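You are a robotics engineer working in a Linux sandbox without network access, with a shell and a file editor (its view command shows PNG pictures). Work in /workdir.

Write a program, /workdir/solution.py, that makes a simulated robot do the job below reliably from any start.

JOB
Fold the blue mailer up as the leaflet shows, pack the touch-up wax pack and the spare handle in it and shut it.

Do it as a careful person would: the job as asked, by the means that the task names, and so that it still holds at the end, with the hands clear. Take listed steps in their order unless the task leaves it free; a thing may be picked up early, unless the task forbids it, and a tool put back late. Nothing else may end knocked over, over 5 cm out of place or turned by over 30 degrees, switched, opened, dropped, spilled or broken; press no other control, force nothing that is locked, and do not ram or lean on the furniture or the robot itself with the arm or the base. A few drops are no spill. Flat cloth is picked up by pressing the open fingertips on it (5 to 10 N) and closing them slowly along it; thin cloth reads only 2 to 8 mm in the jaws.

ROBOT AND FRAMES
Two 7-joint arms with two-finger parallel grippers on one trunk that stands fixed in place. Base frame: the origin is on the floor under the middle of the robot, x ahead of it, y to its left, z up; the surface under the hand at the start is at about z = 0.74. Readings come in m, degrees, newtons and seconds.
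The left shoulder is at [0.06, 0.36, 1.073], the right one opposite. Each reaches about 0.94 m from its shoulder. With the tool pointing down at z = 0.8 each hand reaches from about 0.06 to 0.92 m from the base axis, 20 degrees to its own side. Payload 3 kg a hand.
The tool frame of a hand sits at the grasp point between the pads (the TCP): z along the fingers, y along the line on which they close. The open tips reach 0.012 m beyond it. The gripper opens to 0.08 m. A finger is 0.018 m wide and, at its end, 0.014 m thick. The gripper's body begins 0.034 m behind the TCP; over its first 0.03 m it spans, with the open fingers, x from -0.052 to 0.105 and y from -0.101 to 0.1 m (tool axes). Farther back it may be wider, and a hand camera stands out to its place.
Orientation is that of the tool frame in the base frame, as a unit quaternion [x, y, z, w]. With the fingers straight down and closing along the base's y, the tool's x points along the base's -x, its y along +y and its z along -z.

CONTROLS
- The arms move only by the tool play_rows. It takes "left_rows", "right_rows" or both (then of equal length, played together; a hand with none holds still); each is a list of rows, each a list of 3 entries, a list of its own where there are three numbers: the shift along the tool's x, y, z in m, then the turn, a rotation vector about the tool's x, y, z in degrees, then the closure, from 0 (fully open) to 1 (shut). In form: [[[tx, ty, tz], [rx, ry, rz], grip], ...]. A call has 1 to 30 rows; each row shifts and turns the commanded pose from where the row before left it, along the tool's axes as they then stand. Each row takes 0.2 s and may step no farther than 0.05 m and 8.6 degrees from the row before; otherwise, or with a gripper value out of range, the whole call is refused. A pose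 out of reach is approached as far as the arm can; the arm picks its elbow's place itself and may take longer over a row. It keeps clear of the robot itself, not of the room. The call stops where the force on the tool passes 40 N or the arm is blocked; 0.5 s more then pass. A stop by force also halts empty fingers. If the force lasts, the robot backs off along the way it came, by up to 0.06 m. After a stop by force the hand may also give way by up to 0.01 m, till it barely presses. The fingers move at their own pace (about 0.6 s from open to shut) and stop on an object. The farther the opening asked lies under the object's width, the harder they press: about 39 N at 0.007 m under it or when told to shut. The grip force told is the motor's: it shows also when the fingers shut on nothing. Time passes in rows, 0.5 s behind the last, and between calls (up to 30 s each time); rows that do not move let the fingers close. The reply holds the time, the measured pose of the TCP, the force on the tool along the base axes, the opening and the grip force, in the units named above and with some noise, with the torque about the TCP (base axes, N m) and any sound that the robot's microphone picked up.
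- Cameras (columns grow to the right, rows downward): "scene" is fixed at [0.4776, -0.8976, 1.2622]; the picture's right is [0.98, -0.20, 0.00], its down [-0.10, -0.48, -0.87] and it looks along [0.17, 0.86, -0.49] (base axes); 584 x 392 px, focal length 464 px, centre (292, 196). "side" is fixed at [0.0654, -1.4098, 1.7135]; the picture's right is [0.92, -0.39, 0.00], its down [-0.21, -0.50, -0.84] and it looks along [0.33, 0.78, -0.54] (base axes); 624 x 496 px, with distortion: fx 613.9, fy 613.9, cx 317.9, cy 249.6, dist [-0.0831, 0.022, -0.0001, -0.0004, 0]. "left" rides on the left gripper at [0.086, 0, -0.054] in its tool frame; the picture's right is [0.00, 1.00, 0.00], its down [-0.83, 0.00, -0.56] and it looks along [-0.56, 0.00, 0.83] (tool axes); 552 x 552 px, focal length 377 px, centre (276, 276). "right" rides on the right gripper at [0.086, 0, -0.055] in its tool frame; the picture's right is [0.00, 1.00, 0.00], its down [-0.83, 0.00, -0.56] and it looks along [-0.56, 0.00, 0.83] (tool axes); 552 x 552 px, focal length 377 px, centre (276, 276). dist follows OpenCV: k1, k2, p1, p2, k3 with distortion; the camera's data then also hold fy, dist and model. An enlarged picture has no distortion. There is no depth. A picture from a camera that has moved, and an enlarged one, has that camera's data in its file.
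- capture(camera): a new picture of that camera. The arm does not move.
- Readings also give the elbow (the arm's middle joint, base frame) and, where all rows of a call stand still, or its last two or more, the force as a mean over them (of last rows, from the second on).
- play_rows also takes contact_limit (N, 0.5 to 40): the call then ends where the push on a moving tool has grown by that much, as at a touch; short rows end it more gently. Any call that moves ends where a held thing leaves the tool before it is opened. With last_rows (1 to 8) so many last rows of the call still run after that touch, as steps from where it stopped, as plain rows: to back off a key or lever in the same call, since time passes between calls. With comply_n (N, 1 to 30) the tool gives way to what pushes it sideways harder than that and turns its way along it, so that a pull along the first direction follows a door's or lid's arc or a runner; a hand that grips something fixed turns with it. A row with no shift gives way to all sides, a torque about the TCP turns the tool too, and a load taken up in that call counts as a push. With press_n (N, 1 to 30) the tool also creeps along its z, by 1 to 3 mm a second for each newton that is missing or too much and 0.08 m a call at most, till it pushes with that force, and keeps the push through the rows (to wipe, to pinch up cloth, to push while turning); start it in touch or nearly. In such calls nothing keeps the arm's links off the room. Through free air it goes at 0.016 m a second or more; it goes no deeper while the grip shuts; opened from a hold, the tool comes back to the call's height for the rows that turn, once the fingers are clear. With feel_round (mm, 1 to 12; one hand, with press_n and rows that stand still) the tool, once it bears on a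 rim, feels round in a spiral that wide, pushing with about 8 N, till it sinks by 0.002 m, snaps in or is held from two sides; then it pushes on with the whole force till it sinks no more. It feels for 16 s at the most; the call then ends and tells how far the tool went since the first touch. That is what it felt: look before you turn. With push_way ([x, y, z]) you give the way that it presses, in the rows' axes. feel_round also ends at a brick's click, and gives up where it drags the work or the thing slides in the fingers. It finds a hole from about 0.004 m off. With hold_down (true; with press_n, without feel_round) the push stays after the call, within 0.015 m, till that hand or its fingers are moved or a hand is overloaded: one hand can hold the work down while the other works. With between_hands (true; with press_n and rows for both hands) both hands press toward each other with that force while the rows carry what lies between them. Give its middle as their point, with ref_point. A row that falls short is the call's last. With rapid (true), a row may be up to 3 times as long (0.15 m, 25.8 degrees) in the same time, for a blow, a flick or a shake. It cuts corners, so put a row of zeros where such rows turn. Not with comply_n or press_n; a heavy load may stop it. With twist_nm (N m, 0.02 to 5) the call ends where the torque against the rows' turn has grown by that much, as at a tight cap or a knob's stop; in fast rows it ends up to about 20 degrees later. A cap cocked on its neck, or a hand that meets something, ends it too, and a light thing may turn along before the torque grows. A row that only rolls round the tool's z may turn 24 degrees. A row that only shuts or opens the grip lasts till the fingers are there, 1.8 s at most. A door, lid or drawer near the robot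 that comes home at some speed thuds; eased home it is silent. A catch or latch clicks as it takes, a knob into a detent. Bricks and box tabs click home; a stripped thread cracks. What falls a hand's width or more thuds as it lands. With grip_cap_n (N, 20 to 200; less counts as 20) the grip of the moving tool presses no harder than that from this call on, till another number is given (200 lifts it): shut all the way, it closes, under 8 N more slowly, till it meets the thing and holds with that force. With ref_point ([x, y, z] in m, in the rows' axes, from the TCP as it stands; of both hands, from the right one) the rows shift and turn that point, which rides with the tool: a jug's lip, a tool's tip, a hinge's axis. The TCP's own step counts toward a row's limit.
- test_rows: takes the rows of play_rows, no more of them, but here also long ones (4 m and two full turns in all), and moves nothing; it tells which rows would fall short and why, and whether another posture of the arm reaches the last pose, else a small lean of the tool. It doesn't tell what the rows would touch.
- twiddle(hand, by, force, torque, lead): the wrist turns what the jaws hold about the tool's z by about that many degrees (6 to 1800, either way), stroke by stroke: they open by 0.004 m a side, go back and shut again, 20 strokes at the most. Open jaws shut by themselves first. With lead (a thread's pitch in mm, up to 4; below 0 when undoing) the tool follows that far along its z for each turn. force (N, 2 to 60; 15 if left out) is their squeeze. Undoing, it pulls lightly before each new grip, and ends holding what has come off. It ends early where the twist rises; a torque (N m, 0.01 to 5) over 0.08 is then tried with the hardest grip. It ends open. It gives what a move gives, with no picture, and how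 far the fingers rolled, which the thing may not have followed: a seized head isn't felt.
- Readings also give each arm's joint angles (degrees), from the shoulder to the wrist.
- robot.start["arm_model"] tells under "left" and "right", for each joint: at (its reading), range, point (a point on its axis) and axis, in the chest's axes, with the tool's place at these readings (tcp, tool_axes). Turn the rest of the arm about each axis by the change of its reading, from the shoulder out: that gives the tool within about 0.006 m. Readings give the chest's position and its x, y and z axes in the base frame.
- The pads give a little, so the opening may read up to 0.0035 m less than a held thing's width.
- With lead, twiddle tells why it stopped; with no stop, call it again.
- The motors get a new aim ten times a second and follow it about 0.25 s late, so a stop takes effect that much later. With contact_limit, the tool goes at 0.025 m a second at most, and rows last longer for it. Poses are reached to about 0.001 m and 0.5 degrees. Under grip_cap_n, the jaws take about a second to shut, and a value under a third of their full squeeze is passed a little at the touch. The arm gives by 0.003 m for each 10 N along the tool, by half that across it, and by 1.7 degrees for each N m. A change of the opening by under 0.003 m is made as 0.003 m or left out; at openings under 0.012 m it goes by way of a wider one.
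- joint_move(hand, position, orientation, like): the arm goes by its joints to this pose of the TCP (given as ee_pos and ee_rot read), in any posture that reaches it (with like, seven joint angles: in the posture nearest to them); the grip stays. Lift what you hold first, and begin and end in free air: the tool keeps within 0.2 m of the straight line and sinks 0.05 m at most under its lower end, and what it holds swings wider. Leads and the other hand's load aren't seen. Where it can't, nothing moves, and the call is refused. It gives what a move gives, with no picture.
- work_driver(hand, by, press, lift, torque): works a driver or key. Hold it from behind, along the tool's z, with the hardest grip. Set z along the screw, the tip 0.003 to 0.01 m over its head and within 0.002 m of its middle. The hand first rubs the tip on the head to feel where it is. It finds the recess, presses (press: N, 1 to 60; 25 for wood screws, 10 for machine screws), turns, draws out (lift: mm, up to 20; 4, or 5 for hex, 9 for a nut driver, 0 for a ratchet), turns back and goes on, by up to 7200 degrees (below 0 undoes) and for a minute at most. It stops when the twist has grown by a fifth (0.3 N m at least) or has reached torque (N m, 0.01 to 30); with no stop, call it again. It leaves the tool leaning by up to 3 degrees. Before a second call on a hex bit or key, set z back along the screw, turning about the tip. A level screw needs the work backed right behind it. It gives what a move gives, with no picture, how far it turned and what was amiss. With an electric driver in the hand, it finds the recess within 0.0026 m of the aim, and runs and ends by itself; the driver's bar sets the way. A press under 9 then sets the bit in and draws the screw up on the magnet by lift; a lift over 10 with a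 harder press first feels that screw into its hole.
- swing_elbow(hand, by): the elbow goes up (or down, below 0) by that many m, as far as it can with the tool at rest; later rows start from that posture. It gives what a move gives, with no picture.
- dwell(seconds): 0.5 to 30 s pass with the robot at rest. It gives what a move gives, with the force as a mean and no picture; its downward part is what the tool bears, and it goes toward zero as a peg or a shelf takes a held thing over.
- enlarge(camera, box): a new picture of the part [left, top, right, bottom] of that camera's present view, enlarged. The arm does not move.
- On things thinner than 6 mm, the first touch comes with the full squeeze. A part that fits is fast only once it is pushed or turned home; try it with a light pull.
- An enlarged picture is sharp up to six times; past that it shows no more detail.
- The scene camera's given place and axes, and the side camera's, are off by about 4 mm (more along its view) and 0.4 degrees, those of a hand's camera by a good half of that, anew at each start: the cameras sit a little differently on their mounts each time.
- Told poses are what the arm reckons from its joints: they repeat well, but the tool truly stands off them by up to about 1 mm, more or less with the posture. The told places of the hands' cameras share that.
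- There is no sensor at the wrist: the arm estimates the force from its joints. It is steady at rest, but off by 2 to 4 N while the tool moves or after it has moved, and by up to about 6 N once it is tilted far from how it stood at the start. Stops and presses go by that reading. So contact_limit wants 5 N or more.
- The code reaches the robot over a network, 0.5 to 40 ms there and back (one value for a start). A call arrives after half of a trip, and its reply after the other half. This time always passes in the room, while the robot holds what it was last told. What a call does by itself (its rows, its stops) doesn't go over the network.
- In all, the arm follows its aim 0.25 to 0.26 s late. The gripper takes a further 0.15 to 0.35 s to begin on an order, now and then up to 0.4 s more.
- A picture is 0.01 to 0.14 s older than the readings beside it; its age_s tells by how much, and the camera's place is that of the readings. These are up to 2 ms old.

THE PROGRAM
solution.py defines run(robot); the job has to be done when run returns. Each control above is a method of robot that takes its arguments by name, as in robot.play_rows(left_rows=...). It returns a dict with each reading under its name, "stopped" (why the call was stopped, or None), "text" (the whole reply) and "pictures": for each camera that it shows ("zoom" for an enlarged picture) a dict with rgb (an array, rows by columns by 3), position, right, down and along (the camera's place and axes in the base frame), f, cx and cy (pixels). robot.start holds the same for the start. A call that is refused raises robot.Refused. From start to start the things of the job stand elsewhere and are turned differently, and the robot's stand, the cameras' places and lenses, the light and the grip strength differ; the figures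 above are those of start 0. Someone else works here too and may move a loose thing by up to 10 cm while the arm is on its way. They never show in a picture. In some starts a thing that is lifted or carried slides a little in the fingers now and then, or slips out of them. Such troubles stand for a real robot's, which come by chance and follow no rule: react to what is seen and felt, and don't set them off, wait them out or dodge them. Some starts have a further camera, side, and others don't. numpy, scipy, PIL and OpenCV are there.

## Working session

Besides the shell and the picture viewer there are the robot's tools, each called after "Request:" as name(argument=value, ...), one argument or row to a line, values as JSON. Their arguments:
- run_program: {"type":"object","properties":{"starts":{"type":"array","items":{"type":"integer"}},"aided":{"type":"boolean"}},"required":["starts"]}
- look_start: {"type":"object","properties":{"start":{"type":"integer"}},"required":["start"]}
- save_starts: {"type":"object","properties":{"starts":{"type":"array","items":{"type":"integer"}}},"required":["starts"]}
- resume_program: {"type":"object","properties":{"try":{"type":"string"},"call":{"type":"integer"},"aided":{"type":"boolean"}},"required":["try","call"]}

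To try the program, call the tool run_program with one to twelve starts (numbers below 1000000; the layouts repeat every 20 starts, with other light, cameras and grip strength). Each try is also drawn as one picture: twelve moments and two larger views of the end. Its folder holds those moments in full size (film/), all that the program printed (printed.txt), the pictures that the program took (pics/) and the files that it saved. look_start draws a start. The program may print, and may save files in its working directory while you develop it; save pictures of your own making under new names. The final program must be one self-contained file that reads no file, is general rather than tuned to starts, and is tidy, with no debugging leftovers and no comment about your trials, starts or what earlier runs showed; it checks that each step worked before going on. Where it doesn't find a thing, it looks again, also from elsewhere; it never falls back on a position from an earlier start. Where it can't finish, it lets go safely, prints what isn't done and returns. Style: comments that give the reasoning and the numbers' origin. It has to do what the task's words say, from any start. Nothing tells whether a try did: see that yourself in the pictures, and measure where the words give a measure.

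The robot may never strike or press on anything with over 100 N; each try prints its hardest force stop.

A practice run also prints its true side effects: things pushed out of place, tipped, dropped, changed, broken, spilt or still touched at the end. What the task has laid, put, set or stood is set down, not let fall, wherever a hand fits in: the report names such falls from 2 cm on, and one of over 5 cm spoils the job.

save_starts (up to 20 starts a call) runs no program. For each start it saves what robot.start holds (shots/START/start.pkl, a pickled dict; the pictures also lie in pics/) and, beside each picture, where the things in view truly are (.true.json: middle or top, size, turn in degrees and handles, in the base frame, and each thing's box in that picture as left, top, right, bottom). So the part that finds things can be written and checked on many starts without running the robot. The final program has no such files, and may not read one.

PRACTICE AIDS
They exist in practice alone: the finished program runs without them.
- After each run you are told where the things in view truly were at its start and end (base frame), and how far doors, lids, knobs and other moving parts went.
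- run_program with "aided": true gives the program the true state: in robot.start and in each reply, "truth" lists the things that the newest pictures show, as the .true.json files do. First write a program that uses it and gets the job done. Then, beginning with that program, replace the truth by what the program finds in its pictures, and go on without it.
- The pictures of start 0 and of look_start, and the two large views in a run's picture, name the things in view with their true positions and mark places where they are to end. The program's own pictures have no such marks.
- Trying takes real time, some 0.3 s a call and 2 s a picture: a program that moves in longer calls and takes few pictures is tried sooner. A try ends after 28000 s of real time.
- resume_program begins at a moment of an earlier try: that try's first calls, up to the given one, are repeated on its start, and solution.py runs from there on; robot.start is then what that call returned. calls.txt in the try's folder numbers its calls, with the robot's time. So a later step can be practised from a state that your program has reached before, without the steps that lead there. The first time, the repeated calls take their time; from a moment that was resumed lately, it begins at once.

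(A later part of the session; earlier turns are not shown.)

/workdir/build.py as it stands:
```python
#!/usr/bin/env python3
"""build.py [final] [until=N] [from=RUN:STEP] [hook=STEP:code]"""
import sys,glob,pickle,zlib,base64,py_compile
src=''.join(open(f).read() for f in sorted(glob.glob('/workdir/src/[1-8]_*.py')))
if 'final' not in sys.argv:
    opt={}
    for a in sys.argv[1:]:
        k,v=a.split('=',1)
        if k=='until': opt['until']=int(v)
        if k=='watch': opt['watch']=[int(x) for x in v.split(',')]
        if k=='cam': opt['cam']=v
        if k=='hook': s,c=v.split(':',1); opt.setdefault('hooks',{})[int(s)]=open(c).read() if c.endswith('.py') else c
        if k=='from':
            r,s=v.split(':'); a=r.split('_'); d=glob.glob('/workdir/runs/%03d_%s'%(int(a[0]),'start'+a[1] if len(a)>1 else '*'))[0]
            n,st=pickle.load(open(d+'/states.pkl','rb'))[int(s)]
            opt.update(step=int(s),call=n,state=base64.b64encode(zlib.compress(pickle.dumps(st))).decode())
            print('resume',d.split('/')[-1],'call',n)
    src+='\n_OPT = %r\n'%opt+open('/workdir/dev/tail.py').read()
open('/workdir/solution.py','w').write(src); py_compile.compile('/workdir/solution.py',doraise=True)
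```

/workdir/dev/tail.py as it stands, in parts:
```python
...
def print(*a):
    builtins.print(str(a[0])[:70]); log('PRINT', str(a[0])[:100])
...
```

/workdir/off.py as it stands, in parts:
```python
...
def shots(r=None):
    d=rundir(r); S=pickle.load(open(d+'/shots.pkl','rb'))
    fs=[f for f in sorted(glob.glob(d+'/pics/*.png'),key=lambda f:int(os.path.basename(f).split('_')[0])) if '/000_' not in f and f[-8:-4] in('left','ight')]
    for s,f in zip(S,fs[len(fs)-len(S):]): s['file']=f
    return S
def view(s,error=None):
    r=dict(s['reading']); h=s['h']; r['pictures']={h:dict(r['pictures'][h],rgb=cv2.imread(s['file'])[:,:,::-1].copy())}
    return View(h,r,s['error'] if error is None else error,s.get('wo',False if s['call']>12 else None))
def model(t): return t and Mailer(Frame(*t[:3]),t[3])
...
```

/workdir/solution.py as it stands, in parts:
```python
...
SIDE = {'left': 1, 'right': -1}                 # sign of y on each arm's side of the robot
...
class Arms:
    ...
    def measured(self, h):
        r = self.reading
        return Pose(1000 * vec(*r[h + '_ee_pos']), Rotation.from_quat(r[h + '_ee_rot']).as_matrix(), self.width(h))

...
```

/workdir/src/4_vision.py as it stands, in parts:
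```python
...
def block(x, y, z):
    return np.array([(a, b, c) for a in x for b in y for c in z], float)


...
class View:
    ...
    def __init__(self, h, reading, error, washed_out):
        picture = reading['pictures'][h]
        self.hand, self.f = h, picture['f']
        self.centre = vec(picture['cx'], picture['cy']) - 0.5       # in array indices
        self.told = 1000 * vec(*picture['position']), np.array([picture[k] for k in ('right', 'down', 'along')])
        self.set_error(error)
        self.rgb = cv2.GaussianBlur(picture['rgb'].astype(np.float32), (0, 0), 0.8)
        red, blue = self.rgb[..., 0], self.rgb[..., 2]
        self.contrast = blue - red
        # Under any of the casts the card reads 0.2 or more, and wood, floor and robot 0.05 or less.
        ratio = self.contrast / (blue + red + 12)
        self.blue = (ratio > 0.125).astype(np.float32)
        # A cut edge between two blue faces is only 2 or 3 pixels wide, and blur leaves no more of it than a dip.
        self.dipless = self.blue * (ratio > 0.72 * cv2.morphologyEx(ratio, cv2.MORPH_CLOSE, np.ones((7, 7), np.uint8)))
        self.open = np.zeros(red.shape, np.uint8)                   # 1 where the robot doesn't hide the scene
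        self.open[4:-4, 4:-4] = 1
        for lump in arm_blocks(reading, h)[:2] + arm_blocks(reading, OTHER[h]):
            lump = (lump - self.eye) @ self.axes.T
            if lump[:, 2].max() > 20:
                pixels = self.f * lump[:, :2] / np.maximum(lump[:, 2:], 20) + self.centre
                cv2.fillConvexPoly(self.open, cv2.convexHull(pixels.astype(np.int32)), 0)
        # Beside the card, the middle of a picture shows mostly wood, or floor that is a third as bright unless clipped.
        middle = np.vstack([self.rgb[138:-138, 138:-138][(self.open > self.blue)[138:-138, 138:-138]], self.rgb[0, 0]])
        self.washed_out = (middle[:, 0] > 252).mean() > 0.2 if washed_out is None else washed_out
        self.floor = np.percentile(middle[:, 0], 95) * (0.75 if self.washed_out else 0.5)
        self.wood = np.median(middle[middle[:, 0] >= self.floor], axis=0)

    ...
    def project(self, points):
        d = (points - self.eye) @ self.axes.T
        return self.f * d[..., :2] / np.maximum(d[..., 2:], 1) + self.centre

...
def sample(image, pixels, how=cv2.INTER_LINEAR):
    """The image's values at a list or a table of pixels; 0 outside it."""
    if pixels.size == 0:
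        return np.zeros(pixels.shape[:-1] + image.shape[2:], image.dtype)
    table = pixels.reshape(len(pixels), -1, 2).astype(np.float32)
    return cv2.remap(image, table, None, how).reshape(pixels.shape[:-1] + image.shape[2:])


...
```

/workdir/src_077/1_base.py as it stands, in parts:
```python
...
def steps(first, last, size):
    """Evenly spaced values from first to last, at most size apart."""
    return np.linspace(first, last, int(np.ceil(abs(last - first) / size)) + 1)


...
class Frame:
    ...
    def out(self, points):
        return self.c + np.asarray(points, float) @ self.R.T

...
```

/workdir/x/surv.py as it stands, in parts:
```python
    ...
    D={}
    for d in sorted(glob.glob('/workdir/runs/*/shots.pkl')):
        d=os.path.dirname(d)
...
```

```bash
cd /workdir && cp -r src src_079 && sed -n 506,516p runs/078_start209/calls.txt && cat > x/hk_sync.py <<'E'
for h in SIDE: job.arms.aim[h] = job.arms.measured(h)._replace(g=80)
job.washed_out = dict.fromkeys(SIDE, False)
E
./build.py from=79_209:20 hook=20:x/hk_sync.py until=21 && sed -i "s/'call': [0-9]*/'call': 510/" solution.py && cat t.py && ./L 79_209 400 | tail -32
```

```text
506 862.4 s play_rows
507 863.6 s play_rows
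508 866.9 s play_rows
509 868.0 s dwell
510 868.0 s capture
511 872.6 s play_rows
512 873.3 s play_rows
513 876.5 s play_rows
514 877.6 s play_rows
515 879.1 s play_rows
516 881.3 s play_rows
resume 079_start209 call 522
#!/usr/bin/env python3
"""t.py RUN first last [hand] : trace of calls"""
from off import *
r=sys.argv[1]
for n,name,t,d in pickle.load(open(rundir(r)+'/trace.pkl','rb')):
    if int(sys.argv[2])<=n<=int(sys.argv[3]) and name!='capture':
        print(n,name[:5],'%.0f'%t,*['%s %s F%s w%.1f%s'%(h[0],np.round(np.array(d[h+'_ee_pos'])*1000).astype(int),np.round(d[h+'_wrist_force']).astype(int),d[h+'_width']*1000,' q%s'%np.round(d[h+'_joint angles']).astype(int) if 'q' in sys.argv else '') for h in SIDE if h in sys.argv or not set(SIDE)&set(sys.argv)],*['%s=%s'%(k,d['A'].get(k)) for a in sys.argv if a[:2]=='A=' for k in a[2:].split(',')][:0],*[d['A'].get(k) for a in sys.argv if a[:2]=='A=' for k in a[2:].split(',')])
== 15 folding the left wing  #398 t=686 peak=30
  v60 0.90 0s (634.3 -1.9 -89.5) err[1.2 -1.6 0.2] F89 L3 B88 be+89 be-89 fe-89 fe+89 o+90 t+88 i+91 o-90 t-88 i-91
  v61 0.89 0s (634.0 -2.4 -89.5) err[1.7 -1.9 0.2] F89 L-1 B89 be+89 be-89 fe-89 fe+89 o+90 t+88 i+91 o-90 t-88 i-91 w-89
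== 16 folding the right wing  #412 t=719 peak=5
  v62,63 0.82 0s (635.1 -0.5 -89.3) err[-0.1 -0.3 0.4] F90 L-2 B90 be+89 be-89 fe-89 fe+89 o+90 t+88 i+91 o-90 t-88 i-91 w-90
  v64 0.86 0s (636.6 1.8 -89.9) err[-2.4 1.5 -0.2] F89 L-1 B90 be+89 be-89 fe-89 fe+89 o+90 t+88 i+91 o-90 t-88 i-91 w-89
  v65 0.84 0s (636.3 3.3 -88.9) err[-3.3 0.4 0.3] F89 L-2 B91 be+89 be-89 fe-89 fe+89 o+90 t+88 i+91 o-90 t-88 i-91 w-89
  v66 0.88 0s (636.4 2.8 -88.5) err[-3.0 0.2 0.5] F89 L-1 B90 be+89 be-89 fe-89 fe+89 o+90 t+88 i+91 o-90 t-88 i-91 w-89 w+92
== 17 folding the tuck flap  #444 t=776 peak=4
  v67 0.88 0s (636.3 2.8 -88.6) err[-3.0 0.2 0.5] F88 L-1 B90 be+89 be-89 fe-89 fe+89 o+90 t+88 i+91 o-90 t-88 i-91 w-88 w+92
  v68,69 0.82 1s (636.1 0.8 -88.9) err[-1.2 0.1 -0.1] F90 L-59 B89 be+89 be-89 fe-89 fe+89 o+90 t+88 i+91 o-90 t-88 i-91 w-90 w+92 T59
== 18 packing the wax pack  #465 t=814 peak=3
  v70,71 0.83 0s (636.0 0.7 -88.9) err[-1.0 0.0 -0.1] F90 L-59 B89 be+89 be-89 fe-89 fe+89 o+90 t+88 i+91 o-90 t-88 i-91 w-90 w+92 T59
  v72 wax pack 0 (681.2 -496.4 159.7) 0.99 ([0.681, -0.496, 0.749], -21.0)
  v72 wax pack 1 (673.5 -492.8 171.7) 0.79 ([0.681, -0.496, 0.749], -21.0)
  v73 0.89 0s (635.1 -1.4 -89.0) err[1.2 -0.9 -0.1] F90 L-59 B88 be+89 be-89 fe-89 fe+89 o+90 t+88 i+91 o-90 t-88 i-91 w-88 w+93 T60
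== 19 packing the handle  #493 t=853 peak=3
  v75,76 0.83 0s (636.1 0.3 -88.8) err[-0.7 0.1 -0.0] F89 L-59 B89 be+89 be-89 fe-89 fe+89 o+90 t+88 i+91 o-90 t-88 i-91 w-90 w+92 T60
  v77 handle 2 (691.4 409.1 0.1) 0.88 ([0.69, 0.411, 0.749], -1.0)
  v77 handle 3 (655.6 415.1 160.1) 0.42 ([0.69, 0.411, 0.749], -1.0)
  v78 0.90 0s (637.9 2.4 -89.3) err[-2.6 2.0 -0.5] F89 L-61 B91 be+89 be-89 fe-89 fe+89 o+90 t+88 i+91 o-90 t-88 i-91 w-90 w+91 T59
  STOP #516 stopped in row 13 (left hand): the force on the tool changed by as much as was asked; the  [1.2 0.4 1.3] [-1.5 -0.5 -1.7]
== 20 shutting the lid  #522 t=894 peak=3
  v80,81 0.80 0s (636.5 0.4 -88.8) err[-0.7 0.2 0.3] F89 L-59 B89 be+89 be-89 fe-89 fe+89 o+90 t+88 i+91 o-90 t-88 i-91 w-90 w+92 T59
  v82 0.82 0s (638.8 2.3 -89.2) err[-2.3 2.7 -0.0] F89 L-61 B91 be+89 be-89 fe-89 fe+89 o+90 t+88 i+91 o-90 t-88 i-91 w-90 w+91 T59
  v83 0.81 0s (638.9 2.4 -89.3) err[-2.4 1.9 -0.4] F89 L-61 B91 be+89 be-89 fe-89 fe+89 o+90 t+88 i+91 o-90 t-88 i-91 w-91 w+91 T59
  v84 0.67 0s (638.2 2.0 -89.6) err[-2.5 1.4 -0.5] F89 L19 B90 be+89 be-89 fe-89 fe+89 o+90 t+88 i+91 o-90 t-88 i-91 w-91 w+92 T60
  STOP #580 stopped in row 6 (right hand): the held thing left the tool; the commanded pose is now the [2.4 2.3 1.3] [-2.7 -0.1  1. ]
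  v85,86 0.76 1s (641.9 0.5 -88.6) err[-1.8 0.3 0.5] F89 L91 B91 be+89 be-89 fe-89 fe+89 o+90 t+88 i+91 o-90 t-88 i-91 w-92 w+92 T87
  v87,88 0.73 1s (640.2 -0.8 -88.7) err[-0.6 -1.5 0.4] F91 L91 B90 be+89 be-89 fe-89 fe+89 o+90 t+88 i+91 o-90 t-88 i-91 w-92 w+92 T87
PRINT The mailer is folded, packed and shut.
END #618 t=988 peak=18 cpu=20
```

Request:
resume_program(
  try="078_start209",
  call=510,
  aided=true,
)

```text
start 209: the program ran to its end; ended at 962 s after 60 calls; force stops 0; side effects: spare pull was dropped, not set down; spare handle was let fall 5 cm into its place; picture: runs/080_start209/film.png
truly, at the start (base frame, m): blue mailer middle [0.667, -0.207, 0.741], turned 26.0 degrees; touch-up wax pack middle [0.681, -0.496, 0.749], turned -21.0 degrees; blue mailer inside top [0.666, -0.203, 0.743], turned 26.0 degrees; spare handle middle [0.691, 0.175, 0.749], turned 66.0 degrees; blue mailer left inner wall middle [0.496, -0.291, 0.741], turned to -0.0 degrees (shut 90.0, open 0.0); blue mailer left wall top middle [0.526, -0.277, 0.741], turned to -0.0 degrees (shut 90.0, open 0.0); blue mailer left front ear middle [0.602, -0.332, 0.741], turned to -0.0 degrees (shut 90.0, open 0.0); blue mailer left outer wall middle [0.556, -0.262, 0.741], turned to -0.0 degrees (shut 90.0, open 0.0); blue mailer left back ear middle [0.529, -0.183, 0.741], turned to 0.0 degrees (shut 90.0, open 0.0); blue mailer front wall middle [0.704, -0.282, 0.741], turned to 0.0 degrees (shut 90.0, open 0.0); blue mailer left lid wing middle [0.5, -0.102, 0.741], turned to 0.0 degrees (shut 90.0, open 0.0); blue mailer back wall middle [0.63, -0.131, 0.741], turned to -0.0 degrees (shut 90.0, open 0.0)
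truly, at the end (base frame, m): blue mailer middle [0.637, 0.0, 0.741], turned -89.0 degrees; touch-up wax pack middle [0.646, -0.002, 0.752], turned 91.0 degrees; blue mailer inside top [0.641, 0.0, 0.743], turned -89.0 degrees; spare handle middle [0.617, 0.286, 0.749], turned 97.0 degrees; blue mailer right wall top middle [0.639, -0.091, 0.803], turned to 90.4 degrees (shut 90.0, open 0.0); blue mailer left wall top middle [0.635, 0.09, 0.803], turned to 88.3 degrees (shut 90.0, open 0.0); blue mailer right back ear middle [0.669, -0.09, 0.77], turned to 89.5 degrees (shut 90.0, open 0.0); blue mailer left back ear middle [0.665, 0.09, 0.77], turned to 89.5 degrees (shut 90.0, open 0.0); blue mailer right lid wing middle [0.64, -0.081, 0.778], turned to 94.3 degrees (shut 90.0, open 0.0); blue mailer right outer wall middle [0.639, -0.094, 0.772], turned to 89.5 degrees (shut 90.0, open 0.0); blue mailer left lid wing middle [0.636, 0.082, 0.778], turned to 89.0 degrees (shut 90.0, open 0.0); blue mailer right inner wall middle [0.639, -0.087, 0.772], turned to 89.0 degrees (shut 90.0, open 0.0); blue mailer left outer wall middle [0.635, 0.093, 0.772], turned to 89.5 degrees (shut 90.0, open 0.0); blue mailer left inner wall middle [0.635, 0.086, 0.773], turned to 91.0 degrees (shut 90.0, open 0.0); blue mailer right front ear middle [0.609, -0.091, 0.771], turned to 89.5 degrees (shut 90.0, open 0.0); blue mailer lid middle [0.638, 0.0, 0.8], turned to 91.3 degrees (shut 90.0, open 0.0)
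truly, parts that move: blue mailer left inner wall turns from 90 (shut) to 0 (open) degrees: -0 at the start, -0 to 109.2 on the way, 91 at the end; blue mailer left wall top turns from 90 (shut) to 0 (open) degrees: -0 at the start, -0.1 to 99.4 on the way, 88.3 at the end; blue mailer left front ear turns from 90 (shut) to 0 (open) degrees: -0 at the start, -0.1 to 149.8 on the way, 89.5 at the end; blue mailer left outer wall turns from 90 (shut) to 0 (open) degrees: -0 at the start, -1.3 to 90.4 on the way, 89.5 at the end; blue mailer left back ear turns from 90 (shut) to 0 (open) degrees: 0 at the start, -25.2 to 146.6 on the way, 89.5 at the end; blue mailer front wall turns from 90 (shut) to 0 (open) degrees: 0 at the start, 0 to 134.1 on the way, 89.2 at the end; blue mailer left lid wing turns from 90 (shut) to 0 (open) degrees: 0 at the start, 0 to 152.2 on the way, 89 at the end; blue mailer back wall turns from 90 (shut) to 0 (open) degrees: -0 at the start, -0 to 147.1 on the way, 91.2 at the end
The mailer is folded, packed and shut.
```

```bash
cd /workdir && sed -i "s/'call': [0-9]*/'call': 519/" solution.py && grep -c "'call': 519" solution.py
```

```text
1
```

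Request:
resume_program(
  try="078_start209",
  call=519,
  aided=true,
)

```text
start 209: the program ran to its end; ended at 974 s after 58 calls; force stops 0; side effects: none; picture: runs/081_start209/film.png
truly, at the start (base frame, m): blue mailer middle [0.667, -0.207, 0.741], turned 26.0 degrees; touch-up wax pack middle [0.681, -0.496, 0.749], turned -21.0 degrees; blue mailer inside top [0.666, -0.203, 0.743], turned 26.0 degrees; spare handle middle [0.691, 0.175, 0.749], turned 66.0 degrees; blue mailer left inner wall middle [0.496, -0.291, 0.741], turned to -0.0 degrees (shut 90.0, open 0.0); blue mailer left wall top middle [0.526, -0.277, 0.741], turned to -0.0 degrees (shut 90.0, open 0.0); blue mailer left front ear middle [0.602, -0.332, 0.741], turned to -0.0 degrees (shut 90.0, open 0.0); blue mailer left outer wall middle [0.556, -0.262, 0.741], turned to -0.0 degrees (shut 90.0, open 0.0); blue mailer left back ear middle [0.529, -0.183, 0.741], turned to 0.0 degrees (shut 90.0, open 0.0); blue mailer front wall middle [0.704, -0.282, 0.741], turned to 0.0 degrees (shut 90.0, open 0.0); blue mailer left lid wing middle [0.5, -0.102, 0.741], turned to 0.0 degrees (shut 90.0, open 0.0); blue mailer back wall middle [0.63, -0.131, 0.741], turned to -0.0 degrees (shut 90.0, open 0.0)
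truly, at the end (base frame, m): blue mailer middle [0.638, 0.0, 0.741], turned -89.0 degrees; touch-up wax pack middle [0.651, -0.002, 0.752], turned 89.0 degrees; blue mailer inside top [0.642, 0.0, 0.743], turned -89.0 degrees; spare handle middle [0.617, 0.002, 0.76], turned 88.0 degrees; blue mailer right wall top middle [0.64, -0.09, 0.803], turned to 90.4 degrees (shut 90.0, open 0.0); blue mailer left wall top middle [0.635, 0.091, 0.803], turned to 88.3 degrees (shut 90.0, open 0.0); blue mailer right lid wing middle [0.641, -0.08, 0.778], turned to 94.4 degrees (shut 90.0, open 0.0); blue mailer left lid wing middle [0.637, 0.083, 0.778], turned to 89.0 degrees (shut 90.0, open 0.0); blue mailer right outer wall middle [0.64, -0.093, 0.772], turned to 89.5 degrees (shut 90.0, open 0.0); blue mailer right inner wall middle [0.64, -0.086, 0.772], turned to 89.0 degrees (shut 90.0, open 0.0); blue mailer left outer wall middle [0.635, 0.094, 0.772], turned to 89.5 degrees (shut 90.0, open 0.0); blue mailer left inner wall middle [0.636, 0.087, 0.773], turned to 91.0 degrees (shut 90.0, open 0.0); blue mailer lid middle [0.638, 0.0, 0.8], turned to 91.3 degrees (shut 90.0, open 0.0); blue mailer back wall middle [0.691, 0.002, 0.772], turned to 91.2 degrees (shut 90.0, open 0.0); blue mailer tuck flap middle [0.586, -0.001, 0.771], turned to 88.3 degrees (shut 90.0, open 0.0); blue mailer front wall middle [0.583, -0.001, 0.772], turned to 89.2 degrees (shut 90.0, open 0.0)
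truly, parts that move: blue mailer left inner wall turns from 90 (shut) to 0 (open) degrees: -0 at the start, -0 to 91 on the way, 91 at the end; blue mailer left wall top turns from 90 (shut) to 0 (open) degrees: -0 at the start, -0 to 88.3 on the way, 88.3 at the end; blue mailer left front ear turns from 90 (shut) to 0 (open) degrees: -0 at the start, -0 to 90 on the way, 89.5 at the end; blue mailer left outer wall turns from 90 (shut) to 0 (open) degrees: -0 at the start, -0 to 90.4 on the way, 89.5 at the end; blue mailer left back ear turns from 90 (shut) to 0 (open) degrees: 0 at the start, 0 to 90 on the way, 90 at the end; blue mailer front wall turns from 90 (shut) to 0 (open) degrees: 0 at the start, 0 to 89.4 on the way, 89.2 at the end; blue mailer left lid wing turns from 90 (shut) to 0 (open) degrees: 0 at the start, 0 to 89.1 on the way, 89 at the end; blue mailer back wall turns from 90 (shut) to 0 (open) degrees: -0 at the start, -0 to 91.3 on the way, 91.2 at the end
The mailer is folded, packed and shut.
```

```bash
cd /workdir && ./L - 40 | cut -c1-170; ./t.py - 535 570 "A=lid,tuck flap,back wall,front wall,left lid wing,right lid wing"
```

```text
/workdir/runs/081_start209
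== 20 shutting the lid  #519 t=883 peak=2
  v0,1 0.77 1s (637.3 1.6 -88.3) err[-0.6 -0.3 0.2] F89 L-58 B89 be+89 be-89 fe-89 fe+89 o+90 t+88 i+91 o-90 t-88 i-91 w-87 w+95 T59
  v2 0.79 0s (638.6 3.8 -88.6) err[-2.6 0.8 -0.1] F93(89) L-59 B89 be+89 be-89 fe-89 fe+89 o+90 t+88 i+91 o-90 t-88 i-91 w-87 w+93 T59
  v3 0.79 0s (639.3 4.0 -88.8) err[-3.0 1.5 -0.3] F98(89) L-60 B90 be+89 be-89 fe-89 fe+89 o+90 t+88 i+91 o-90 t-88 i-91 w-88 w+93 T59
  v4 0.65 0s (639.4 3.7 -89.3) err[-2.7 1.5 -0.5] F98(89) L19 B90 be+89 be-89 fe-89 fe+89 o+90 t+88 i+91 o-90 t-88 i-91 w-88 w+94 T60
  v5,6 0.69 1s (637.4 1.0 -88.4) err[-0.6 -0.4 0.1] F97(89) L86(91) B92 be+89 be-89 fe-89 fe+89 o+90 t+88 i+91 o-90 t-88 i-91 w-92(89) w+92 T94(88)
  v7,8 0.71 1s (636.2 -0.2 -88.5) err[0.5 -1.7 -0.0] F97(89) L92 B87(91) be+89 be-89 fe-89 fe+89 o+90 t+88 i+91 o-90 t-88 i-91 w-92(89) w+92 T95(88)
PRINT The mailer is folded, packed and shut.
END #577 t=974 peak=19 cpu=3
535 play_ 900 l [639 108 808] F[-2  2 15] w65.9 r [ 612 -164 1058] F[-2 -1 -2] w79.7 -59.6 59.4 89.4 89.3 87.2 None
536 play_ 900 l [639 108 808] F[ 0  3 18] w65.8 r [ 611 -164 1058] F[-2 -1 -2] w79.7 -59.6 59.4 89.4 89.3 87.2 None
537 dwell 902 l [639 108 807] F[ 0  3 17] w65.8 r [ 612 -164 1058] F[-2 -1 -2] w79.7 -59.6 59.4 89.4 89.3 87.2 None
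539 play_ 909 l [639 108 807] F[ 0  3 16] w65.8 r [ 793 -144  929] F[-2  1 -1] w0.0 -59.6 59.4 89.4 89.4 87.2 94.4
540 play_ 910 l [639 108 807] F[ 0  4 17] w65.8 r [ 794 -143  818] F[-2  1 -3] w0.0 -59.6 59.4 89.4 89.4 87.2 94.4
541 play_ 912 l [639 108 807] F[ 0  3 16] w65.8 r [ 792 -144  816] F[-1  2 -2] w0.0 -59.6 None 89.4 89.4 87.2 94.4
542 play_ 913 l [639 108 807] F[ 0  3 16] w65.8 r [790 -73 820] F[-2  1 -3] w0.0 -59.6 59.4 89.4 89.4 87.2 94.4
543 play_ 918 l [639 108 807] F[ 0  3 16] w65.9 r [634 -68 851] F[-2  2  1] w0.0 63.5 None None None 89.0 94.4
544 dwell 921 l [639 108 807] F[ 0  3 16] w65.9 r [634 -68 851] F[-2  2  1] w0.0 63.4 None None None 88.9 94.4
545 play_ 924 l [639 108 807] F[-1  5 17] w65.9 r [ 733 -175  936] F[-3  2 -2] w0.0 17.6 59.4 91.0 89.4 87.3 94.4
546 play_ 930 l [640 108 807] F[ 0  4 17] w65.9 r [ 616 -161 1058] F[ 0  0 -1] w80.0 17.6 59.4 90.9 89.4 87.3 94.4
547 play_ 931 l [640 108 807] F[ 0  4 17] w65.9 r [ 615 -160 1057] F[-1  0 -1] w80.0 17.5 59.4 90.9 89.4 87.3 94.4
548 joint 932 l [640 108 807] F[ 0  4 16] w65.9 r [ 615 -161 1057] F[-1  0 -1] w80.0 17.5 59.4 90.9 89.4 87.3 94.4
549 dwell 933 l [640 108 807] F[ 0  4 17] w65.9 r [ 615 -160 1057] F[-1  0 -1] w80.0 17.5 59.4 90.9 89.4 87.3 94.4
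551 play_ 936 l [640 108 807] F[-1  5 18] w65.9 r [645  14 910] F[-2  1  0] w80.0 17.1 59.6 90.8 89.4 87.3 94.4
552 play_ 938 l [640 108 807] F[-1  4 17] w65.9 r [604  13 888] F[-1  0  0] w80.0 41.9 59.6 91.0 89.4 88.8 94.4
553 play_ 939 l [640 108 807] F[ 0  4 16] w65.9 r [613  13 879] F[-1  0 -1] w61.0 42.0 59.6 91.3 89.4 88.8 94.4
554 play_ 942 l [640 108 807] F[ 1  3 15] w65.9 r [617  14 863] F[-6 -1  0] w36.5 44.8 117.1 89.7 89.4 88.8 94.4
555 play_ 946 l [640 108 807] F[ 0  4 16] w65.9 r [606  13 831] F[-4  0  1] w37.4 72.2 109.5 89.5 89.4 89.0 94.4
556 play_ 948 l [640 108 807] F[ 0  4 16] w65.9 r [595  13 814] F[-1  1  6] w46.4 91.3 88.3 91.3 89.1 89.1 94.4
557 dwell 951 l [640 108 807] F[ 0  4 16] w65.9 r [595  13 814] F[0 1 5] w46.6 91.3 88.3 91.3 89.1 89.1 94.4
558 play_ 953 l [640 108 807] F[ 0  4 16] w65.9 r [594  13 850] F[-1 -1 -2] w46.4 91.3 88.3 91.2 89.1 89.1 94.4
559 play_ 955 l [638 107 890] F[3 2 0] w65.8 r [595  13 850] F[-1 -1 -2] w46.4 91.3 88.3 91.2 89.2 89.0 94.4
560 play_ 957 l [ 616  170 1058] F[1 0 0] w79.8 r [595  13 850] F[-1  0 -1] w46.4 91.3 88.3 91.2 89.2 89.0 94.4
561 play_ 958 l [ 615  169 1057] F[1 0 0] w79.8 r [595  13 850] F[-1  0 -1] w46.4 91.3 88.3 91.2 89.2 89.0 94.4
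562 joint 959 l [ 615  169 1057] F[1 0 0] w79.8 r [595  13 850] F[-1  0 -1] w46.4 91.3 88.3 91.2 89.2 89.0 94.4
563 play_ 961 l [ 615  169 1058] F[0 1 0] w79.8 r [ 615 -161 1058] F[-2  1 -2] w80.0 91.3 None None None 89.0 94.4
564 joint 962 l [ 615  169 1058] F[0 1 0] w79.8 r [ 615 -161 1057] F[-2  0 -1] w80.0 91.3 None None None 89.0 94.4
565 dwell 963 l [ 615  169 1058] F[0 0 0] w79.8 r [ 615 -161 1057] F[-2  0 -1] w80.0 91.3 None None None 89.0 94.4
567 dwell 964 l [ 615  169 1058] F[0 1 0] w79.8 r [ 615 -161 1057] F[-3  0 -1] w80.0 91.3 88.3 None 89.2 89.0 94.4
569 play_ 967 l [717 149 987] F[0 1 0] w79.8 r [ 616 -161 1057] F[-2  2 -2] w80.0 91.3 88.3 91.2 89.2 89.0 94.4
570 play_ 968 l [716 148 987] F[ 0  1 -1] w79.8 r [ 616 -161 1057] F[-2  2 -2] w80.0 91.3 88.3 91.2 89.2 89.0 94.4
```

```bash
cd /workdir && sed -n 550,562p runs/078_start209/calls.txt; cat > solution.py <<'E'
def run(robot):
    s=robot.start
    print({k:s[k] for k in s if k.endswith(('ee_pos','width','wrist_force'))}, s['stopped'])
    for cam in ('left','scene'):
        r=robot.capture(camera=cam)
        print([(t['name'][12:],t.get('now'),t.get('pivot')) for t in r['truth'] if t['name'][12:] in ('lid','tuck flap','front wall','back wall')])
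E
```

```text
550 932.1 s dwell
551 932.1 s capture
552 935.0 s play_rows
553 937.1 s play_rows
554 938.4 s play_rows
555 941.6 s play_rows
556 943.9 s play_rows
557 946.6 s play_rows
558 949.2 s dwell
559 951.7 s play_rows
560 953.2 s play_rows
561 955.6 s play_rows
562 956.3 s play_rows
```

Request:
resume_program(
  try="078_start209",
  call=556,
  aided=true,
)

```text
start 209: the program ran to its end; ended at 944 s after 2 calls; force stops 0; side effects: spares box lid is still touched; picture: runs/082_start209/film.png
truly, at the start (base frame, m): blue mailer middle [0.667, -0.207, 0.741], turned 26.0 degrees; touch-up wax pack middle [0.681, -0.496, 0.749], turned -21.0 degrees; blue mailer inside top [0.666, -0.203, 0.743], turned 26.0 degrees; spare handle middle [0.691, 0.175, 0.749], turned 66.0 degrees; blue mailer left inner wall middle [0.496, -0.291, 0.741], turned to -0.0 degrees (shut 90.0, open 0.0); blue mailer left wall top middle [0.526, -0.277, 0.741], turned to -0.0 degrees (shut 90.0, open 0.0); blue mailer left front ear middle [0.602, -0.332, 0.741], turned to -0.0 degrees (shut 90.0, open 0.0); blue mailer left outer wall middle [0.556, -0.262, 0.741], turned to -0.0 degrees (shut 90.0, open 0.0); blue mailer left back ear middle [0.529, -0.183, 0.741], turned to 0.0 degrees (shut 90.0, open 0.0); blue mailer front wall middle [0.704, -0.282, 0.741], turned to 0.0 degrees (shut 90.0, open 0.0); blue mailer left lid wing middle [0.5, -0.102, 0.741], turned to 0.0 degrees (shut 90.0, open 0.0); blue mailer back wall middle [0.63, -0.131, 0.741], turned to -0.0 degrees (shut 90.0, open 0.0)
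truly, at the end (base frame, m): blue mailer middle [0.663, -0.002, 0.741], turned -90.0 degrees; touch-up wax pack middle [0.676, -0.004, 0.752], turned 87.0 degrees; blue mailer inside top [0.667, -0.002, 0.743], turned -90.0 degrees; spare handle middle [0.639, 0.001, 0.752], turned 87.0 degrees; blue mailer tuck flap middle [0.596, -0.003, 0.807], turned to 59.9 degrees (shut 90.0, open 0.0); blue mailer left wall top middle [0.663, 0.088, 0.803], turned to 88.3 degrees (shut 90.0, open 0.0); blue mailer left lid wing middle [0.659, 0.08, 0.793], turned to 88.7 degrees (shut 90.0, open 0.0); blue mailer left outer wall middle [0.663, 0.091, 0.772], turned to 89.5 degrees (shut 90.0, open 0.0); blue mailer left inner wall middle [0.663, 0.084, 0.773], turned to 91.0 degrees (shut 90.0, open 0.0); blue mailer front wall middle [0.609, -0.003, 0.772], turned to 89.4 degrees (shut 90.0, open 0.0); blue mailer lid middle [0.665, -0.002, 0.814], turned to 75.6 degrees (shut 90.0, open 0.0); blue mailer right lid wing middle [0.66, -0.083, 0.793], turned to 94.3 degrees (shut 90.0, open 0.0); blue mailer right wall top middle [0.664, -0.093, 0.803], turned to 90.4 degrees (shut 90.0, open 0.0); blue mailer back wall middle [0.717, -0.002, 0.772], turned to 91.3 degrees (shut 90.0, open 0.0); blue mailer right outer wall middle [0.664, -0.096, 0.772], turned to 89.6 degrees (shut 90.0, open 0.0)
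truly, parts that move: blue mailer left inner wall turns from 90 (shut) to 0 (open) degrees: -0 at the start, -0 to 91 on the way, 91 at the end; blue mailer left wall top turns from 90 (shut) to 0 (open) degrees: -0 at the start, -0 to 88.3 on the way, 88.3 at the end; blue mailer left front ear turns from 90 (shut) to 0 (open) degrees: -0 at the start, -0 to 90 on the way, 89.5 at the end; blue mailer left outer wall turns from 90 (shut) to 0 (open) degrees: -0 at the start, -0 to 90.4 on the way, 89.5 at the end; blue mailer left back ear turns from 90 (shut) to 0 (open) degrees: 0 at the start, 0 to 90 on the way, 89.5 at the end; blue mailer front wall turns from 90 (shut) to 0 (open) degrees: 0 at the start, 0 to 89.4 on the way, 89.4 at the end; blue mailer left lid wing turns from 90 (shut) to 0 (open) degrees: 0 at the start, 0 to 89 on the way, 88.7 at the end; blue mailer back wall turns from 90 (shut) to 0 (open) degrees: -0 at the start, -0 to 91.3 on the way, 91.3 at the end
{'left_ee_pos': [0.6405, 0.1071, 0.7988], 'left_wrist_force': [1.6, 1.1, 0.8], 'left_width': 0.0658, 'right_ee_pos': [0.6076, 0.0123, 0.83], 'right_wrist_force': [-1.1, -0.9, 1.7], 'right_width': 0.0371} None
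[('tuck flap', 59.9, [0.614, -0.003, 0.826]), ('front wall', 89.4, [0.609, -0.003, 0.741]), ('lid', 75.6, [0.716, -0.002, 0.802]), ('back wall', 91.3, [0.717, -0.002, 0.741])]
[('tuck flap', 59.9, [0.614, -0.003, 0.826]), ('front wall', 89.4, [0.609, -0.003, 0.741]), ('lid', 75.6, [0.716, -0.002, 0.802]), ('back wall', 91.3, [0.717, -0.002, 0.741])]
```

```bash
cd /workdir && cat > x/rim.py <<'E'
from off import *
for d in sorted(glob.glob('/workdir/runs/*/shots.pkl')):
    d=os.path.dirname(d)
    if int(os.path.basename(d)[:3])<61: continue
    S=shots(os.path.basename(d).replace('start',''))
    o=''
    for s in S:
        if not s['prior'] or s['prior'][3].get('lid',0)>-40 or 'file' not in s: continue
        M=model(s['prior']).frame; e=(1000*np.array(s['reading']['pictures'][s['h']]['position'])-M.c)@M.R
        if abs(abs(e[0])-105)>10 or abs(e[1])>15: continue
        v=view(s)
        o+=' | %s'%s['h'][0]
        for k in (1,-1):
            strip=block(k*steps(86,92,1),range(-46,47),(64,)).reshape(7,93,3)
            r,g,b=np.moveaxis(sample(v.rgb,v.project(M.out(strip))),2,0)
            q=r/g; o+=' %.2f/%.2f'%(np.median(q),np.sort(np.percentile(q,30,axis=0))[-4])
        if s['h']=='right':
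            c=sample(v.rgb,v.project(M.out(block(range(-60,61),range(-20,41),(21,)).reshape(121,61,3))))
            q=(c[...,0]/c[...,1]); navy=(q>0.65)&(c[...,2]>1.4*c[...,0]); o+=' navy %s'%np.median(c[navy],0) if navy.sum()>50 else ''
    if o: print(os.path.basename(d),o)
E
./r x/rim.py
```

```text
061_start24  | r 0.66/0.67 0.66/0.66 navy [40.  53.1 73.1] | l 0.69/0.70 0.70/0.71
061_start25  | r 0.62/0.62 0.62/0.63 navy [31.3 41.2 62.4] | l 0.60/0.61 0.60/0.62
061_start26  | r 0.63/0.63 0.59/0.59 navy [39.2 54.1 77.7] | l 0.71/0.71 0.72/0.73
061_start27  | r 0.63/0.64 0.63/0.61 navy [32.6 41.1 56.9] | l 0.64/0.64 0.64/0.65
061_start29  | r 0.71/0.72 0.72/0.74 navy [48.9 62.6 81.5] | l 0.64/0.64 0.67/0.67
064_start21  | r 0.65/0.66 0.61/0.59 navy [40.2 52.4 69. ] | l 0.65/0.65 0.67/0.68
064_start30  | r 0.62/0.62 0.62/0.61 navy [29.2 38.8 55.3] | l 0.64/0.65 0.64/0.65 | l 0.65/0.65 0.65/0.66 | l 0.64/0.65 0.64/0.65
064_start32  | r 0.66/0.66 0.65/0.63 navy [29.9 38.8 55.9] | l 0.63/0.64 0.64/0.65
064_start33  | r 0.66/0.66 0.67/0.68 navy [31.3 40.2 55.7] | l 0.63/0.63 0.63/0.64
064_start36  | r 0.64/0.65 0.65/0.66 navy [30.1 38.9 56. ] | l 0.65/0.65 0.66/0.66
064_start37  | r 0.66/0.67 0.67/0.68 navy [40.9 49.4 70.3] | l 0.64/0.65 0.65/0.65
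064_start38  | r 0.65/0.65 0.63/0.64 navy [39.4 51.6 73.9] | l 0.68/0.68 0.68/0.69
065_start30  | l 0.65/0.65 0.64/0.66 | l 0.65/0.66 0.65/0.66
067_start40  | r 0.63/0.63 0.63/0.61 navy [30.8 39.6 58.4] | l 0.61/0.60 0.62/0.63
067_start42  | r 0.58/0.60 0.58/0.58 navy [20.9 25.9 42.2] | l 0.64/0.64 0.64/0.65
067_start43  | r 0.69/0.69 0.68/0.68 navy [34.6 40.7 56.8] | l 0.63/0.63 0.64/0.65
067_start44  | r 0.61/0.62 0.61/0.62 navy [31.1 41.1 60.9] | l 0.62/0.63 0.63/0.65
067_start45  | r 0.64/0.64 0.64/0.64 navy [40.4 52.2 76.3] | l 0.64/0.64 0.64/0.66
067_start46  | r 0.64/0.65 0.64/0.64 navy [41.3 58.  82. ] | l 0.64/0.65 0.65/0.66
067_start47  | r 0.68/0.69 0.67/0.67 navy [43.1 51.9 71.1] | l 0.63/0.63 0.64/0.65
069_start48  | l 0.64/0.64 0.64/0.64 | r 0.64/0.65 0.64/0.64 navy [48.1 64.2 95.5] | l 0.63/0.64 0.64/0.65
069_start49  | r 0.67/0.68 0.67/0.64 navy [48.1 61.6 80. ] | l 0.66/0.67 0.67/0.68
069_start50  | r 0.66/0.67 0.66/0.67 navy [34.5 44.5 65.5] | l 0.64/0.65 0.64/0.65
069_start51  | r 0.63/0.63 0.64/0.65 navy [37.  49.9 69. ] | l 0.66/0.66 0.67/0.68
069_start52  | r 0.64/0.65 0.63/0.65 navy [26.7 34.9 52.7] | l 0.64/0.65 0.65/0.66
069_start53  | r 0.68/0.68 0.67/0.66 navy [32.4 39.2 54.8] | l 0.65/0.67 0.67/0.68
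069_start55  | r 0.63/0.63 0.64/0.65 navy [34.1 43.7 66.2] | l 0.60/0.60 0.61/0.62
069_start56  | r 0.64/0.64 0.63/0.63 navy [36.8 47.8 64.1] | l 0.66/0.66 0.67/0.67
069_start57  | r 0.62/0.63 0.63/0.63 navy [37.6 48.9 71.5] | l 0.64/0.65 0.65/0.66
069_start58  | l 0.61/0.62 0.61/0.62 | r 0.61/0.61 0.61/0.61 navy [32.1 42.8 62.5] | l 0.61/0.61 0.61/0.62
069_start59  | r 0.63/0.64 0.62/0.63 navy [26.6 35.  53. ] | l 0.64/0.64 0.64/0.65
079_start117  | r 0.66/0.67 0.68/0.70 navy [ 55.5  69.7 104.6] | l 0.61/0.62 0.62/0.63
079_start209  | r 0.65/0.66 0.66/0.67 navy [41.  52.9 69.3] | l 0.62/0.61 0.63/0.63
```

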